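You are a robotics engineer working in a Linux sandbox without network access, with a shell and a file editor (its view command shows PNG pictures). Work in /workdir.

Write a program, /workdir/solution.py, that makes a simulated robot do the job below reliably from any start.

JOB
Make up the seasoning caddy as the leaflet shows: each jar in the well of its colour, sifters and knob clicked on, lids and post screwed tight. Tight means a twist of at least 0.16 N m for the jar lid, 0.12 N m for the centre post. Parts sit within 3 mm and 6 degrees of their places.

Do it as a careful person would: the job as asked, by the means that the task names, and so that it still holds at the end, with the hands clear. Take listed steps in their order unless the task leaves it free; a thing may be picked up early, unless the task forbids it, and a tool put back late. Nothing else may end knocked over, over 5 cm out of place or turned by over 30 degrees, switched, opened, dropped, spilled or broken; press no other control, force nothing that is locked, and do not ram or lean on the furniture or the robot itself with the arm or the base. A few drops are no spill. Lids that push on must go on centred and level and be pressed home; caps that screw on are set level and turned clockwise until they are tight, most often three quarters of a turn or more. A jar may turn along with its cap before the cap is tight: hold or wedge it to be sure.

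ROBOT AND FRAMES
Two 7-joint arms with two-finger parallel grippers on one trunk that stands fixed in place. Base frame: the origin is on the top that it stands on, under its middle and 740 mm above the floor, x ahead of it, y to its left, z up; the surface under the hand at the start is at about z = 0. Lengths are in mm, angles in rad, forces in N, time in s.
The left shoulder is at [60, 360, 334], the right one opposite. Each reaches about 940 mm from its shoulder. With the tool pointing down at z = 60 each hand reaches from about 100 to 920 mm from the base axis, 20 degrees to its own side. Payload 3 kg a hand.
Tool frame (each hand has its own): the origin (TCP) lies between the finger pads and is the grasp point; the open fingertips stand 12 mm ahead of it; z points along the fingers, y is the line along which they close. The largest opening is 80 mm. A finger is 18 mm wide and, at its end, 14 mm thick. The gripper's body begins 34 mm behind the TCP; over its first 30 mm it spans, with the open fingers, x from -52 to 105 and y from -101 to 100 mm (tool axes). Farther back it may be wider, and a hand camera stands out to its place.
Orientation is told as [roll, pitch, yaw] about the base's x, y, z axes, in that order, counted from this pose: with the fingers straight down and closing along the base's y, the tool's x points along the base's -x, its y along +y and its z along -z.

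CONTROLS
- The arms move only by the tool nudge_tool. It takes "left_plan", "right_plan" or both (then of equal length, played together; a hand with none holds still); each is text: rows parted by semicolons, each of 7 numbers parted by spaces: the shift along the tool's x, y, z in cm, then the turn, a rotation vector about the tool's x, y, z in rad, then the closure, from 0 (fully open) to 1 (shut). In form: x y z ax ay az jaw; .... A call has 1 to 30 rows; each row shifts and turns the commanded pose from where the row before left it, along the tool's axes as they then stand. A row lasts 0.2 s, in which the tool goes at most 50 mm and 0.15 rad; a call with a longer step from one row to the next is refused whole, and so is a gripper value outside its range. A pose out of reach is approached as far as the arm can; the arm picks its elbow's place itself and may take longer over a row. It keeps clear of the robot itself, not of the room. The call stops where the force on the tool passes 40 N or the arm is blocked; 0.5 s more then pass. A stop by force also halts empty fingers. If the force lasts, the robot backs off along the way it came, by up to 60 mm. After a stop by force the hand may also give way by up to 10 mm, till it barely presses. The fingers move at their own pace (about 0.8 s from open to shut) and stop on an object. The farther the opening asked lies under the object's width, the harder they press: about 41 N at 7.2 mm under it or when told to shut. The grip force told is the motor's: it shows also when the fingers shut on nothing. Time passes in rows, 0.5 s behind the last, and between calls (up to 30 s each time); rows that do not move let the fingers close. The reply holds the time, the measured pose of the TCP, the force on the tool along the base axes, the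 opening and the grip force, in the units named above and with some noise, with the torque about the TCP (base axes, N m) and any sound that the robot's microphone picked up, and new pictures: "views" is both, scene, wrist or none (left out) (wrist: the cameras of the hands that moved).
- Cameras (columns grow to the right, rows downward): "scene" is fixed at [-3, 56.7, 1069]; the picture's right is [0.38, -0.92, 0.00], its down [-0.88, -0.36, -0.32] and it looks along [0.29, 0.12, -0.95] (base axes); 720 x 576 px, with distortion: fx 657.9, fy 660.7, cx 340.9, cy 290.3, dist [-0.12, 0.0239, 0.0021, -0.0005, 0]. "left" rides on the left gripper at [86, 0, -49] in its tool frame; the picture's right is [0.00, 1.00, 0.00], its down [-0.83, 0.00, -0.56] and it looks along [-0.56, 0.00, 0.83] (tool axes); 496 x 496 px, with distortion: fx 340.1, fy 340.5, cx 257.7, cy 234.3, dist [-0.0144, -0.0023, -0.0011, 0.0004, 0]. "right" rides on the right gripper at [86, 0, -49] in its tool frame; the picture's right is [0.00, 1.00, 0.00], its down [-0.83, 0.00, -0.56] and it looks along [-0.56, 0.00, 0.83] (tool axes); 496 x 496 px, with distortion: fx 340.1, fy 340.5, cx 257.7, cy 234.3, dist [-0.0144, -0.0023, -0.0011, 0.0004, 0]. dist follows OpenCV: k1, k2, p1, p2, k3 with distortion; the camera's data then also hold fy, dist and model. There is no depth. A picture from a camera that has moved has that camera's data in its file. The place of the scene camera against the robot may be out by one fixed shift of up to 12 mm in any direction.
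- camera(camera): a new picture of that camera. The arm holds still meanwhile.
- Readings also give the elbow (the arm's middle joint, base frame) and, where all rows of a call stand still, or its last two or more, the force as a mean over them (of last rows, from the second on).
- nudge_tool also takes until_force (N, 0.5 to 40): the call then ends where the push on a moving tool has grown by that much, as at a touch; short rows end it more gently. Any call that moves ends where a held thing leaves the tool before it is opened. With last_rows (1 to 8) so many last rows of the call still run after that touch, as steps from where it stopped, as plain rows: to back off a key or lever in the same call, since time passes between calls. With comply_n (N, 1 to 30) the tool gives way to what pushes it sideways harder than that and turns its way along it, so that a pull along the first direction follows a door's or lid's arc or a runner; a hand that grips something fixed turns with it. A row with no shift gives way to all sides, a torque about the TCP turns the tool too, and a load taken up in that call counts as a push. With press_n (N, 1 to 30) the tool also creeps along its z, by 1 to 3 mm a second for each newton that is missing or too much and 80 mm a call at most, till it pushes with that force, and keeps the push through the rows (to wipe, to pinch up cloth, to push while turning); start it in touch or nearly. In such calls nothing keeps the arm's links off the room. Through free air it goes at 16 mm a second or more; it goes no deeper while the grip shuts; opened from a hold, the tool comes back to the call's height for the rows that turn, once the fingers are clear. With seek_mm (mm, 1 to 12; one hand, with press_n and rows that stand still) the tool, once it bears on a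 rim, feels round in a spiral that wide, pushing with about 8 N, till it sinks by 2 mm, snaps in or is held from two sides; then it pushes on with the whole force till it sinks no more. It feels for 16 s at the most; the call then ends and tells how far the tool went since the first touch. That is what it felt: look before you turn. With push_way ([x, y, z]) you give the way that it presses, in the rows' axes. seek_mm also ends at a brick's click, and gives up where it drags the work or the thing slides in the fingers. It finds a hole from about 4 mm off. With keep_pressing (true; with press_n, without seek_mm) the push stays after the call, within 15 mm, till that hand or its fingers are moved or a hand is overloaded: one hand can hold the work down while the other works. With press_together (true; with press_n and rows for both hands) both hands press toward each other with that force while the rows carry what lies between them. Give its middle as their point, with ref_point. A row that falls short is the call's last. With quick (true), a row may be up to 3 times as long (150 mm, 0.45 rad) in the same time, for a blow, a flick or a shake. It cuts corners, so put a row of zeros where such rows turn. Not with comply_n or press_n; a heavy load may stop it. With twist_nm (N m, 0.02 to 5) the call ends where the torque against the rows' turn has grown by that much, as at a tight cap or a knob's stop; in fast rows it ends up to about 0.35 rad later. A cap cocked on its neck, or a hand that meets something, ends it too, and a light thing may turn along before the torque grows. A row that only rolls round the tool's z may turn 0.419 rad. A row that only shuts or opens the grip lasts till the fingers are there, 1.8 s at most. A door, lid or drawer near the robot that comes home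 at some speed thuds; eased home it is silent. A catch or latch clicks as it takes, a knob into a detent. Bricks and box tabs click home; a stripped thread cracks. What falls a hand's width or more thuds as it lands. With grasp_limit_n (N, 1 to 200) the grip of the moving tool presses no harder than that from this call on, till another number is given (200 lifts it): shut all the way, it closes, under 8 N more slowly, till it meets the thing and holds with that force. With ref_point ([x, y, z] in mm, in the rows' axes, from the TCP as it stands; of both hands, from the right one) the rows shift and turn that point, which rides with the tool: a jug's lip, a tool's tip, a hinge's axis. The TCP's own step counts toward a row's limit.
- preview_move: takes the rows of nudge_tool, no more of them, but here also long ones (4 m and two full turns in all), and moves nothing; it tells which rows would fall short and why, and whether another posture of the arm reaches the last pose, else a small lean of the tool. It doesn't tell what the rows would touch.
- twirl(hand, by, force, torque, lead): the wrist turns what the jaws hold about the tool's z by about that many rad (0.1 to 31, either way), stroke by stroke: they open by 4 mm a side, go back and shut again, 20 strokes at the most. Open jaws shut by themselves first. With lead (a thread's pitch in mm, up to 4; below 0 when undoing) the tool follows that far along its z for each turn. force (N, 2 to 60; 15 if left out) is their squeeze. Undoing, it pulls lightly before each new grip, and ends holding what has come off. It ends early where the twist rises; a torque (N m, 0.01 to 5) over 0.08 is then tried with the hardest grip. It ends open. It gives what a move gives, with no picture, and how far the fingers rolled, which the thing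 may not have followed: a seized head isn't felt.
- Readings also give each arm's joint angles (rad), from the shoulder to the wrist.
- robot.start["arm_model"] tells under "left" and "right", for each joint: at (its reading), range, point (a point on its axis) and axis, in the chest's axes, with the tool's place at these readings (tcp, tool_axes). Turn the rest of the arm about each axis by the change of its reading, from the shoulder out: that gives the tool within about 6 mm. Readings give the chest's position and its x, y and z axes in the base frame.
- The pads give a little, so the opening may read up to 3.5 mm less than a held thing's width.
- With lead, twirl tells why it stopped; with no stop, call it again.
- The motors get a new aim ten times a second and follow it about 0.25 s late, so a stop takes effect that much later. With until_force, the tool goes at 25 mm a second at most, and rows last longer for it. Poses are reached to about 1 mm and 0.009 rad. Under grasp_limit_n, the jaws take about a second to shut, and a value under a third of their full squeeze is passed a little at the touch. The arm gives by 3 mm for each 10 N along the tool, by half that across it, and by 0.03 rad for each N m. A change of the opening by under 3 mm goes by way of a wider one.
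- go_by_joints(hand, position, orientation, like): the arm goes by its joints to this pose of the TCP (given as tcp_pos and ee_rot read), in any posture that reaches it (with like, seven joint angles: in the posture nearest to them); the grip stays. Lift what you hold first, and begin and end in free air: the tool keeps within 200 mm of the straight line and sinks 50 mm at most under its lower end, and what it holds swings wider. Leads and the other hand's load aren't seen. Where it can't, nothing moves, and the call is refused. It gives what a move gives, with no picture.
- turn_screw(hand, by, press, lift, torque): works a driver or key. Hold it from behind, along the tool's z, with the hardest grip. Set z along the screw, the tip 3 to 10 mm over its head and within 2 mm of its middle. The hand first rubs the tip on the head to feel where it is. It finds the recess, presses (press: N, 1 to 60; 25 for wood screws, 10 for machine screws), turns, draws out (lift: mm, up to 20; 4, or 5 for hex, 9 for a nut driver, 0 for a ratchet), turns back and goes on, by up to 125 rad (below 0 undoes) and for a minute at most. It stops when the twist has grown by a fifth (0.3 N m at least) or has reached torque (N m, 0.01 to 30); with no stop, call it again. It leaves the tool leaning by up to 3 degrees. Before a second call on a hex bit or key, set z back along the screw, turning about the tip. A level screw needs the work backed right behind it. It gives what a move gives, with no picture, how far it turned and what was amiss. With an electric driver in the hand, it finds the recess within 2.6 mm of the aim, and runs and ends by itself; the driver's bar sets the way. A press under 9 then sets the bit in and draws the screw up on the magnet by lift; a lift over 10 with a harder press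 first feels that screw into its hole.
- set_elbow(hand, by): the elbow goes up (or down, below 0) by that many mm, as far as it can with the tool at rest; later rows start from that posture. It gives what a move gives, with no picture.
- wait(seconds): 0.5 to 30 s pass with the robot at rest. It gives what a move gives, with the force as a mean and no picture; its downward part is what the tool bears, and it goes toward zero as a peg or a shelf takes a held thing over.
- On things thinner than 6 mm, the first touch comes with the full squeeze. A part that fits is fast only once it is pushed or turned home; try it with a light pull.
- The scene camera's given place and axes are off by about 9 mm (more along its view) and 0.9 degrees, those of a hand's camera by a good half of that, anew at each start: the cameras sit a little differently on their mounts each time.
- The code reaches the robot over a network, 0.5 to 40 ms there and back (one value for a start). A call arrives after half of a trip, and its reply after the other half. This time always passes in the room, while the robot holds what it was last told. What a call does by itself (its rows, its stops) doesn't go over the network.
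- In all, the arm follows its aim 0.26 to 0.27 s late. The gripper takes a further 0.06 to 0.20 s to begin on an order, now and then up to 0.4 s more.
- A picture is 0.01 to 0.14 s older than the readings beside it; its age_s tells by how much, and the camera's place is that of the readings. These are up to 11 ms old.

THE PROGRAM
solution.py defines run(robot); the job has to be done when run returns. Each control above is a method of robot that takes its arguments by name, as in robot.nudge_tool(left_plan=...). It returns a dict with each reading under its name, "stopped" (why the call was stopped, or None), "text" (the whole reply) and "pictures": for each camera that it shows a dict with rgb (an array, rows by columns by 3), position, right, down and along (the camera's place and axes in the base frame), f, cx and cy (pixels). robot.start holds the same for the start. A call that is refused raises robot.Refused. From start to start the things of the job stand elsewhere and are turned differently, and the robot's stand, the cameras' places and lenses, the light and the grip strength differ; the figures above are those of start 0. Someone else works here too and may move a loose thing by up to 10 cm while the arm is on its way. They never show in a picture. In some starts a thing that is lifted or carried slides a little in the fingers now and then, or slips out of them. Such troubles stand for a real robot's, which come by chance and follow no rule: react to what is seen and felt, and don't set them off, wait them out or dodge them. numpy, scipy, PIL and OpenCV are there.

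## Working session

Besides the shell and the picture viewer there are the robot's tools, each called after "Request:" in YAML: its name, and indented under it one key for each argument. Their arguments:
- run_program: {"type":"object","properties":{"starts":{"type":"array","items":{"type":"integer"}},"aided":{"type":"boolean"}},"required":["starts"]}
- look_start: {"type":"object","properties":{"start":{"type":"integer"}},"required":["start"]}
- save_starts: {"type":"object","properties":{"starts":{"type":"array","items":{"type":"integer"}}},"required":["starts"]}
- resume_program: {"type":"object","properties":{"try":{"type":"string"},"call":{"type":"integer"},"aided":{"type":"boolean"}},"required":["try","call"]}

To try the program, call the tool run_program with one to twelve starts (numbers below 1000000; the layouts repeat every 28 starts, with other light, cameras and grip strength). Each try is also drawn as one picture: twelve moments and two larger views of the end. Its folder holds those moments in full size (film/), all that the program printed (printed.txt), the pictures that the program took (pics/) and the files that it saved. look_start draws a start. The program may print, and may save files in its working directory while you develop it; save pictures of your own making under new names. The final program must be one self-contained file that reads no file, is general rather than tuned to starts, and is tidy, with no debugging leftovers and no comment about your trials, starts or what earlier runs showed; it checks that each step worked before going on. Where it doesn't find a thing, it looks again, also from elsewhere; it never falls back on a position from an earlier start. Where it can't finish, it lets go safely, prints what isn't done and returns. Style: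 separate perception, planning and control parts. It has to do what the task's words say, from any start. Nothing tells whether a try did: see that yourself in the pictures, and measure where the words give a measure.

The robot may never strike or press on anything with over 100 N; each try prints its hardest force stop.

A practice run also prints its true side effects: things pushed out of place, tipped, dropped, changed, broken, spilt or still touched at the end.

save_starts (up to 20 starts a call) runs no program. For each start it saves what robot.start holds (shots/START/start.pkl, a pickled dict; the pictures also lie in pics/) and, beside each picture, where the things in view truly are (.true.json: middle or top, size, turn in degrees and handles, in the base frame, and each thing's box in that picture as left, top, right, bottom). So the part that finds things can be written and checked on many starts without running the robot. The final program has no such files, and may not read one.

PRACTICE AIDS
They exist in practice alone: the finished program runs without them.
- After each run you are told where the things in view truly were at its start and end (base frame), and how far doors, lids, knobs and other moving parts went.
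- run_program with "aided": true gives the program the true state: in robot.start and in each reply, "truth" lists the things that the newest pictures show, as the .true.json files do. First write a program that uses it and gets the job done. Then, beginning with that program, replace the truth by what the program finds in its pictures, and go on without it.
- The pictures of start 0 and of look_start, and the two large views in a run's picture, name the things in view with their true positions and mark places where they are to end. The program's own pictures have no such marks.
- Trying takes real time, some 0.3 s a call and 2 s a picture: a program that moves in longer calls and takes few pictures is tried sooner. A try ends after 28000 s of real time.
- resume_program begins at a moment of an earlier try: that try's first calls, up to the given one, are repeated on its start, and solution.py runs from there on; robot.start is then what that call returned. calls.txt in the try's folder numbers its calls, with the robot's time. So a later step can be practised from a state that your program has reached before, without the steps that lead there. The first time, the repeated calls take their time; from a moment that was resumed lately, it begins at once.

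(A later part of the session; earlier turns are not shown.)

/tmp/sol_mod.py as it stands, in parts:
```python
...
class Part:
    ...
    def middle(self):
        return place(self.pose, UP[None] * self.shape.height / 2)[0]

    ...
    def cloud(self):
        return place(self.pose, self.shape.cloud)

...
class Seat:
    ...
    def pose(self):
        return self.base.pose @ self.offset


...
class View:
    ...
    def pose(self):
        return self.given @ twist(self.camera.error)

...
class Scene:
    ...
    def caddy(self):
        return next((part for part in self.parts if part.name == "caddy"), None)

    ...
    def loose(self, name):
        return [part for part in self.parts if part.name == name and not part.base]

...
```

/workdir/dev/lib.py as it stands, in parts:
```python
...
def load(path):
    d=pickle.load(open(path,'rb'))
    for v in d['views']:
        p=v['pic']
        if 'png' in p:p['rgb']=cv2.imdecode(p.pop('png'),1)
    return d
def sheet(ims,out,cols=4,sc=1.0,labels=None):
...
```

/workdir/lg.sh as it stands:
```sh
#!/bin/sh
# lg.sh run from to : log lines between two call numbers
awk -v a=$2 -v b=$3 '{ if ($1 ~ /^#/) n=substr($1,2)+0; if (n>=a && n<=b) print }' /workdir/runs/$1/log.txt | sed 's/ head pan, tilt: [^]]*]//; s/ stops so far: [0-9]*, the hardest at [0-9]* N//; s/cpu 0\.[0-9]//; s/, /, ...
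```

```bash
cd /workdir; ./lg.sh 026_start27 73 140 230 | sed 's/T=\[[^]]*\]//' | awk 'NR<=12 || NR>=36'
```

```text
  #73 137.2 nudge1 r  p=[119.3,-694.9,469.6] e=[0,0.0,-1.39] F=[-0.5,0.3,-0.8]  op=0.1 
  #74 138.5 go_by l  p=[332.5,8.5,170.8] e=[0,0,-1.83] F=[-0.4,-0.2,0.3]  op=79.9 
  #75 140.6 go_by l  p=[496.2,297.6,274.4] e=[0,0,-0.76] F=[-0.6,0.2,0.6]  op=79.9 
  #76 142.5 go_by l  p=[388.1,599.0,376.8] e=[0,0.0,0.32] F=[-0.1,-0.7,-0.4]  op=79.9 
  #77 144.5 go_by l  p=[118.6,695.2,470.1] e=[0,0,1.4] F=[0.2,0.2,-0.2]  op=79.9 
  #78 148.9 go_by r  p=[374.1,-553.5,460.8] e=[0.05,0.1,-0.76] F=[-0.7,0.4,0.3]  op=0.1 cpu 1.8
  #79 150.8 go_by r  p=[444.2,-246.5,446.1] e=[0.11,0.21,-0.11] F=[0.2,0.4,-0.9]  op=0.1 
  #80 152.6 go_by r  p=[538.4,-149.5,312.5] e=[0.13,0.42,-0.02] F=[0.6,0.3,-0.2]  op=0.1 
  #81 154.3 go_by r  p=[544.5,-49.2,96.0] e=[0,0.6,0] F=[0.4,0.2,-0.5]  op=0.1 
  #82 camera right 
  #83 155.2 go_by r  p=[545.3,-48.9,45.3] e=[0,0.6,0] F=[-0.1,-1.0,0.4]  op=0.1 
  #84 157.5 nudge11 r {'until_force': 3} p=[544.1,-49.3,36.2] e=[0,0.6,0] F=[-0.3,0,0.4]  op=0.1  stopped in row 9 (right hand): force changed; the commanded pose now lies on the row's lin
  #108 198.3 wait r {'seconds': 1.0} p=[372.8,-142.2,77.3] e=[0,0.0,0.39] F=[-0.4,0.1,0.1]  op=0.1 
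  #109 camera right 
  #110 200.0 nudge1 l  p=[118.9,695.5,469.5] e=[0,0,1.39] F=[0.5,0.5,0.3]  op=0.0 
  #111 201.4 go_by r  p=[373.2,-141.7,147.9] e=[0,0.0,0.39] F=[0.3,0,-0.5]  op=0.1 
  #112 203.4 go_by r  p=[464.2,-384.4,248.3] e=[0.02,0,-0.21] F=[-0.2,-1.2,-0.2]  op=0.1 
  #113 205.4 go_by r  p=[351.7,-622.7,360.2] e=[0.02,0,-0.8] F=[-0.5,0.4,0.6]  op=0.1 
  #114 207.4 go_by r  p=[119.1,-694.5,470.2] e=[0,0,-1.4] F=[0.4,-0.2,-0.2]  op=0.1 
  #115 209.8 go_by l  p=[462.7,487.5,118.8] e=[0,0.6,1.96] F=[-0.1,-0.4,-0.5]  op=0.0 
  #116 camera left 
  #117 210.8 go_by l  p=[462.3,488.0,68.2] e=[0,0.6,1.96] F=[0,0.5,0.7]  op=0.0 
  #118 211.6 go_by l  p=[462.2,487.9,68.4] e=[0,0.6,1.96] F=[0.1,0.2,-0.3]  op=0.0 
  #119 213.9 nudge11 l {'until_force': 3} p=[463.1,488.0,59.1] e=[0,0.6,1.96] F=[-0.4,0.5,0.6]  op=0.0  stopped in row 9 (left hand): force changed; the commanded pose now lies on the row's line
  #120 217.0 nudge13 l {'press_n': 8,'push_way': [-0.5646424733950354,0.0016506701293720902,0.8253339642389987]} p=[502.9,520.1,59.0] e=[0,0.6,1.96] F=[-2.8,0.1,8.1]  op=0.0 
  #121 219.4 nudge9 l  p=[502.7,519.0,107.0] e=[0,0.6,1.96] F=[1.1,0.2,-0.3]  op=0.0 
  #122 220.9 wait r {'seconds': 1.0} p=[119.1,-694.5,470.0] e=[0,0,-1.4] F=[0.1,-0.4,-0.6]  op=0.1 
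  #123 camera left 
  #124 222.3 go_by l  p=[502.4,518.3,176.4] e=[0,0.6,1.96] F=[-0.6,-0.6,-0.1]  op=0.0 
  #125 223.9 go_by l  p=[327.3,596.3,153.8] e=[-0.01,0.41,1.16] F=[0.2,-0.3,0.3]  op=0.0 
  #126 225.5 go_by l  p=[143.9,630.8,154.1] e=[0,0.6,0.39] F=[-0.1,-0.5,0.3]  op=0.0 
  #127 226.5 go_by l  p=[144.0,631.0,118.7] e=[0,0.6,0.39] F=[-0.7,-0.2,-0.2]  op=0.0 
  #128 camera left 
  #129 227.6 go_by l  p=[143.9,630.5,68.0] e=[0,0.6,0.39] F=[-0.1,0.2,0.1]  op=0.0 
  #130 228.4 go_by l  p=[143.8,630.6,68.3] e=[0,0.6,0.39] F=[0.2,-0.3,-0.3]  op=0.0 
  #131 230.7 nudge11 l {'until_force': 3} p=[144.9,630.6,59.1] e=[0,0.6,0.39] F=[0.7,0.2,0.8]  op=0.0  stopped in row 9 (left hand): force changed; the commanded pose now lies on the row's line
  #132 233.9 nudge13 l {'press_n': 8,'push_way': [-0.5662920142398371,-0.0008242045426776253,0.8242042679427594]} p=[189.9,651.1,58.9] e=[0,0.6,0.39] F=[-2.9,-2.0,7.1]  op=0.0 
  #133 236.2 nudge9 l  p=[191.2,651.6,107.8] e=[0,0.6,0.39] F=[-1.1,-1.0,-0.2]  op=0.0 
  #134 237.8 wait r {'seconds': 1.0} p=[119.1,-694.5,470.0] e=[0,0,-1.4] F=[1.0,-1.1,0.2]  op=0.1 
  #135 camera left 
  #136 239.3 go_by l  p=[191.2,651.8,246.9] e=[0,0.6,0.39] F=[0.1,0.1,-0.5]  op=0.0 
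  #137 241.1 go_by l  p=[325.7,749.9,99.8] e=[0.01,0.6,0.01] F=[-2.0,-4.8,2.2]  op=0.0 
  #138 camera left 
  #139 242.3 go_by l  p=[327.3,749.9,61.9] e=[0.01,0.6,0] F=[-0.3,-0.9,-0.1]  op=0.0  stopped (left hand): force passed its limit at 40 N (the readings are from after the stop)
```

View /workdir/runs/026_start27/film.png

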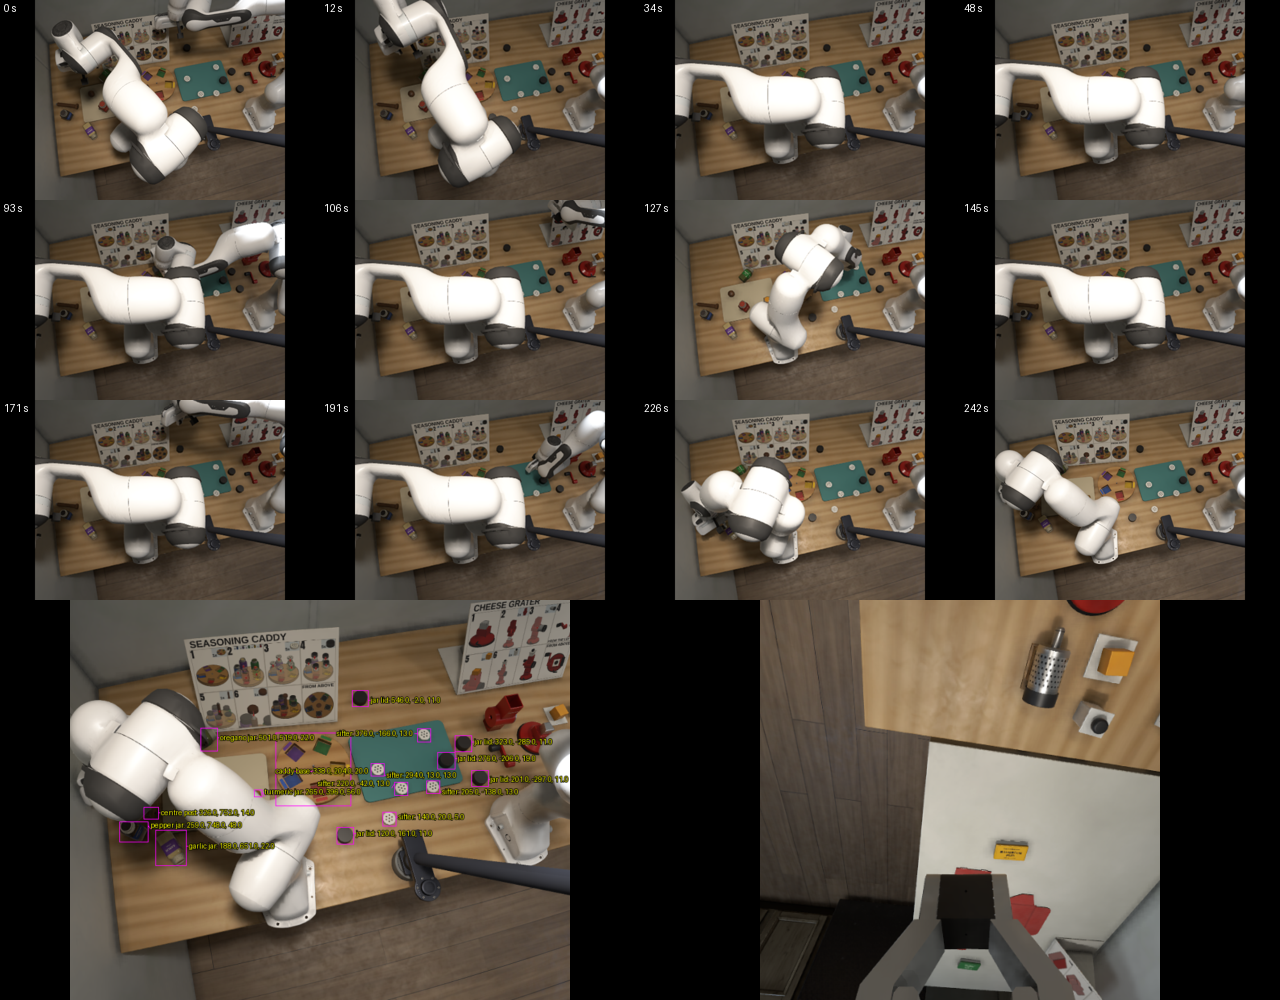

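```bash
cd /workdir; export OMP_NUM_THREADS=1 OPENBLAS_NUM_THREADS=1; cat > dev/c7.py <<'E'
import pickle,sys
for f,off in (('026_start27',72),('024_start27',0)):
    r=pickle.load(open(f'/workdir/runs/{f}/rec.pkl','rb'));last=None
    for i,(c,k,rep) in enumerate(r['rec']):
        for t in (rep or {}).get('truth',[]):
            if t['name']=='turmeric jar' and t['centre']!=last:print(f,i+1+off,t['centre']);last=t['centre']
        if i>140:break
E
python -m dev.c7; ./lg.sh 024_start27 66 92 150 | sed 's/T=\[[^]]*\]//'
```

```text
024_start27 1 [255.0, 390.0, 56.0]
024_start27 136 [255.0, 391.0, 56.0]
024_start27 138 [254.0, 391.0, 97.0]
024_start27 140 [399.0, 370.0, 219.0]
024_start27 141 [233.0, 318.0, 136.0]
024_start27 142 [264.0, 357.0, 304.0]
  #66 127.7 go_by l  p=[360.0,-3.2,95.8] e=[0,0.3,-0.52] F=[0.5,0.2,-0.3]  op=79.9 
  #67 camera left 
  #68 129.1 go_by l  p=[359.9,-2.7,165.3] e=[0,0.3,-0.52] F=[-0.1,0.5,-0.1]  op=79.9 
  #69 133.6 go_by l  p=[329.3,13.3,101.1] e=[0,0,2.88] F=[0,-0.1,-0.1]  op=79.9 
  #70 camera left 
  #71 136.7 go_by l  p=[332.4,8.1,100.9] e=[0,0,-1.83] F=[0,0.6,0.3]  op=79.9 
  #72 camera left 
ADVANCE jar at call 72
MOVE red jar left from [259.  527.8  55.7] to seat [265.7 203.1  10.1] cost 4.5
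  #73 160.7 nudge1 l  p=[332.4,8.0,101.0] e=[0,0,-1.83] F=[0.3,-0.8,-0.1]  op=59.0 cpu 23.0
  #74 162.5 go_by l  p=[331.8,7.0,241.7] e=[0,0,-1.83] F=[0.6,0,0.0]  op=59.0 
  #75 164.2 go_by l  p=[426.8,326.0,178.3] e=[-0.1,0.17,-0.51] F=[-0.4,-0.7,0.6]  op=59.0 
  #76 166.1 go_by l  p=[273.4,543.5,128.5] e=[0,0.4,0.83] F=[0,0.0,-0.1]  op=59.0 
  #77 camera left 
CONFIRM red jar True grades [0.49,0.36,0.54,0.51] moved [-0.3  0.1 -0.1] at [258.7 527.9  55.6] err [-0.3 -0.1 -0.4] tilt 0:0
  #78 169.8 nudge14 l {'until_force': 5} p=[258.6,527.3,78.8] e=[0,0.4,0.83] F=[-0.5,-0.4,-0.9]  op=59.0 
  #79 170.7 go_by l  p=[258.7,528.1,77.4] e=[0,0.4,0.83] F=[0.2,0.4,1.0]  op=59.0 
  #80 172.2 nudge1 l  p=[258.7,528.2,77.4] e=[0,0.4,0.83] F=[0.3,-0.2,0.2]  op=43.5 
  #81 camera left 
HELD red jar support [0.62] best 0.62 change [-0.1 -0.1  0.2 -0.2 -0.2  0.5] given err [-0.5  0.  -0.4] tilt 0:0 seen err [-0.4  0.  -0.6] tilt 0:0
  #82 174.2 nudge4 l  p=[258.5,527.2,121.2] e=[0,0.4,0.83] F=[0.3,0.5,-1.1]  op=43.5 
  #83 175.9 go_by l  p=[257.4,527.5,225.9] e=[0,0.4,0.83] F=[-0.3,-0.4,-0.6]  op=43.5 
  #84 177.7 go_by l  p=[265.6,203.2,227.2] e=[0,0.4,0.01] F=[0.3,-0.6,-0.7]  op=43.5 
  #85 179.1 go_by l  p=[265.8,203.0,122.6] e=[0,0.4,0.01] F=[0.7,0,0.2]  op=43.5 
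  #86 camera left 
HELD red jar support [0.61] best 0.62 change [ 0.   0.   0.   0.1 -0.1  0.1] given err [-0.4 -0.1 -0.4] tilt 0:0 seen err [-0.4 -0.1 -0.4] tilt 0:0
CONFIRM caddy True grades [0.68,0.84] moved [ 0.  -0.1 -0. ] at [337.7 203.7  20.1] err [-0.3 -0.3  0.1] tilt 0:0
  #87 180.7 go_by l  p=[265.6,203.3,119.3] e=[0,0.4,0.01] F=[-0.6,0,-1.3]  op=43.5 
  #88 181.4 go_by l  p=[265.7,203.3,119.4] e=[0,0.4,0.01] F=[0.3,0,0.6]  op=43.5 
  #89 185.8 nudge22 l {'until_force': 6} p=[266.5,202.6,79.9] e=[0,0.4,0.01] F=[-0.7,0.1,0.2]  op=43.5  stopped in row 19 (left hand
LOWERED to [ 0.7 -0.4  0.2]
  #90 186.7 nudge1 l  p=[266.5,202.6,79.8] e=[0,0.4,0.01] F=[-0.1,0.5,0.1]  op=58.4 
  #91 188.3 nudge5 l  p=[288.2,200.6,131.0] e=[0,0.4,0.01] F=[-0.4,0.2,-0.4]  op=58.4 
ADVANCE jar at call 91
MOVE blue jar left from [259.4 748.3  47.7] to seat [314.8 271.9  10.1] cost 4.8
  #92 194.3 go_by l  p=[416.6,703.3,293.4] e=[-0.19,-0.38,0.9] F=[1.3,-0.3,0.8]  op=58.4 cpu 4.0
```

```bash
cd /workdir; export OMP_NUM_THREADS=1 OPENBLAS_NUM_THREADS=1; ls runs/026_start27/pics | grep png | tail -14 | tr '\n' ' '; python - <<'E'
import cv2,glob,numpy as np
f=sorted(glob.glob('/workdir/runs/026_start27/pics/*left.png'))[-5:]
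cv2.imwrite('/tmp/a.jpg',np.hstack([cv2.resize(cv2.imread(x),(330,330)) for x in f]))
E
```

```text
089_left.png 101_right.png 108_right.png 113_right.png 120_right.png 124_right.png 132_right.png 140_left.png 148_left.png 154_left.png 162_left.png 165_left.png 
```

View /tmp/a.jpg

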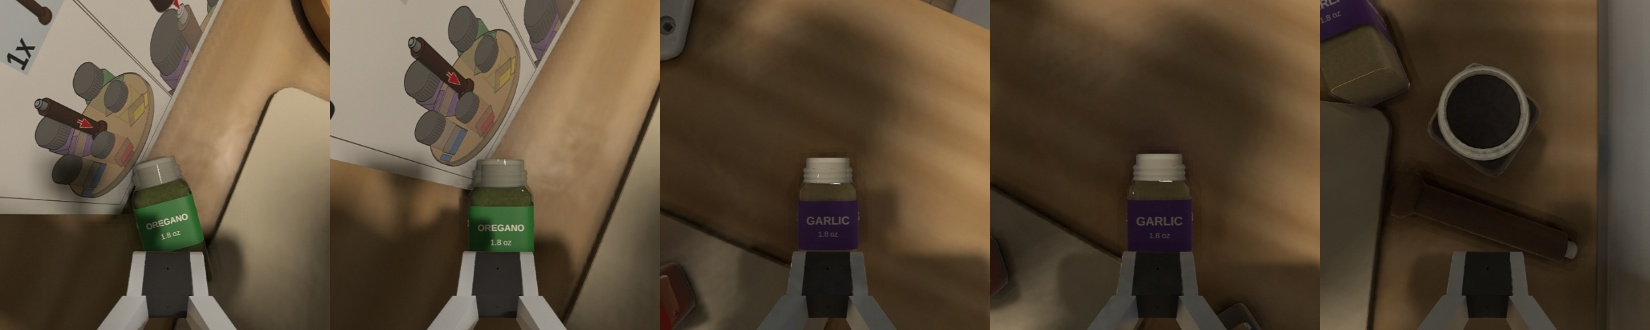

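```bash
cd /workdir; export OMP_NUM_THREADS=1 OPENBLAS_NUM_THREADS=1; : > dev/cfg.py; cat > dev/c6.py <<'E'
from dev.re import *
from dev.why import top
ims=[]
for f,c,name in (('024_start11',80,'yellow jar'),('024_start11',290,'yellow jar'),('024_start27',612,'post')):
    job=at(f,c);S=job.scene;p=S.loose(name)[0];print(f,p.middle,p.pose[:3,2],S.walls,p.cloud().max(0))
    sc=1.0;im=top(S,sc=sc);y0=S.caddy.pose[1,3];im=cv2.copyMakeBorder(im,300,300,300,300,0)
    c=int((y0+950-p.middle[1])*sc)+300;r=int((800-p.middle[0])*sc)+300
    ims.append(np.ascontiguousarray(im[r-300:r+220,c-200:c+320][...,::-1]))
sheet(ims,'/tmp/a.jpg',3,1.0)
E
python -m dev.c6
```

```text
024_start11 [200.87 421.52  21.87] [-0.32  0.95  0.  ] [  780.   544. -1300.] [236.22 472.19  43.77]
024_start11 [200.87 421.52  21.87] [-0.32  0.95  0.  ] [  780.   544. -1300.] [236.22 472.19  43.77]
024_start27 [292.8  824.42  13.59] [ 0.99 -0.13 -0.04] [  780.   840. -1300.] [361.03 849.96  33.49]
```

View /tmp/a.jpg

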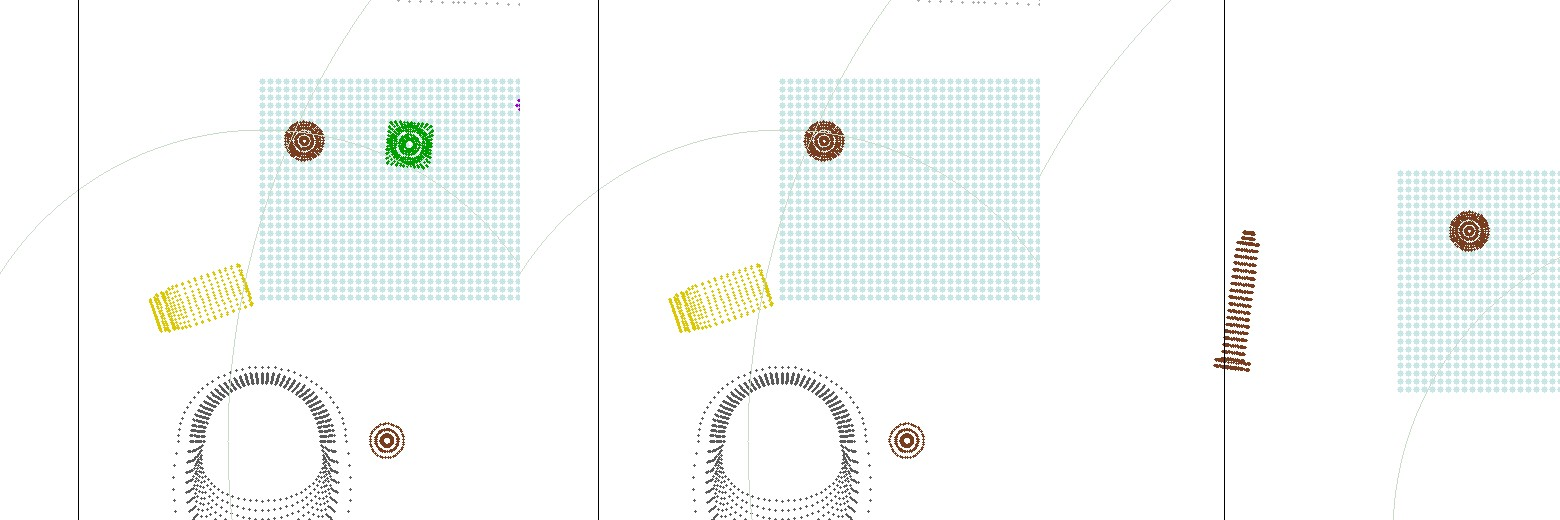

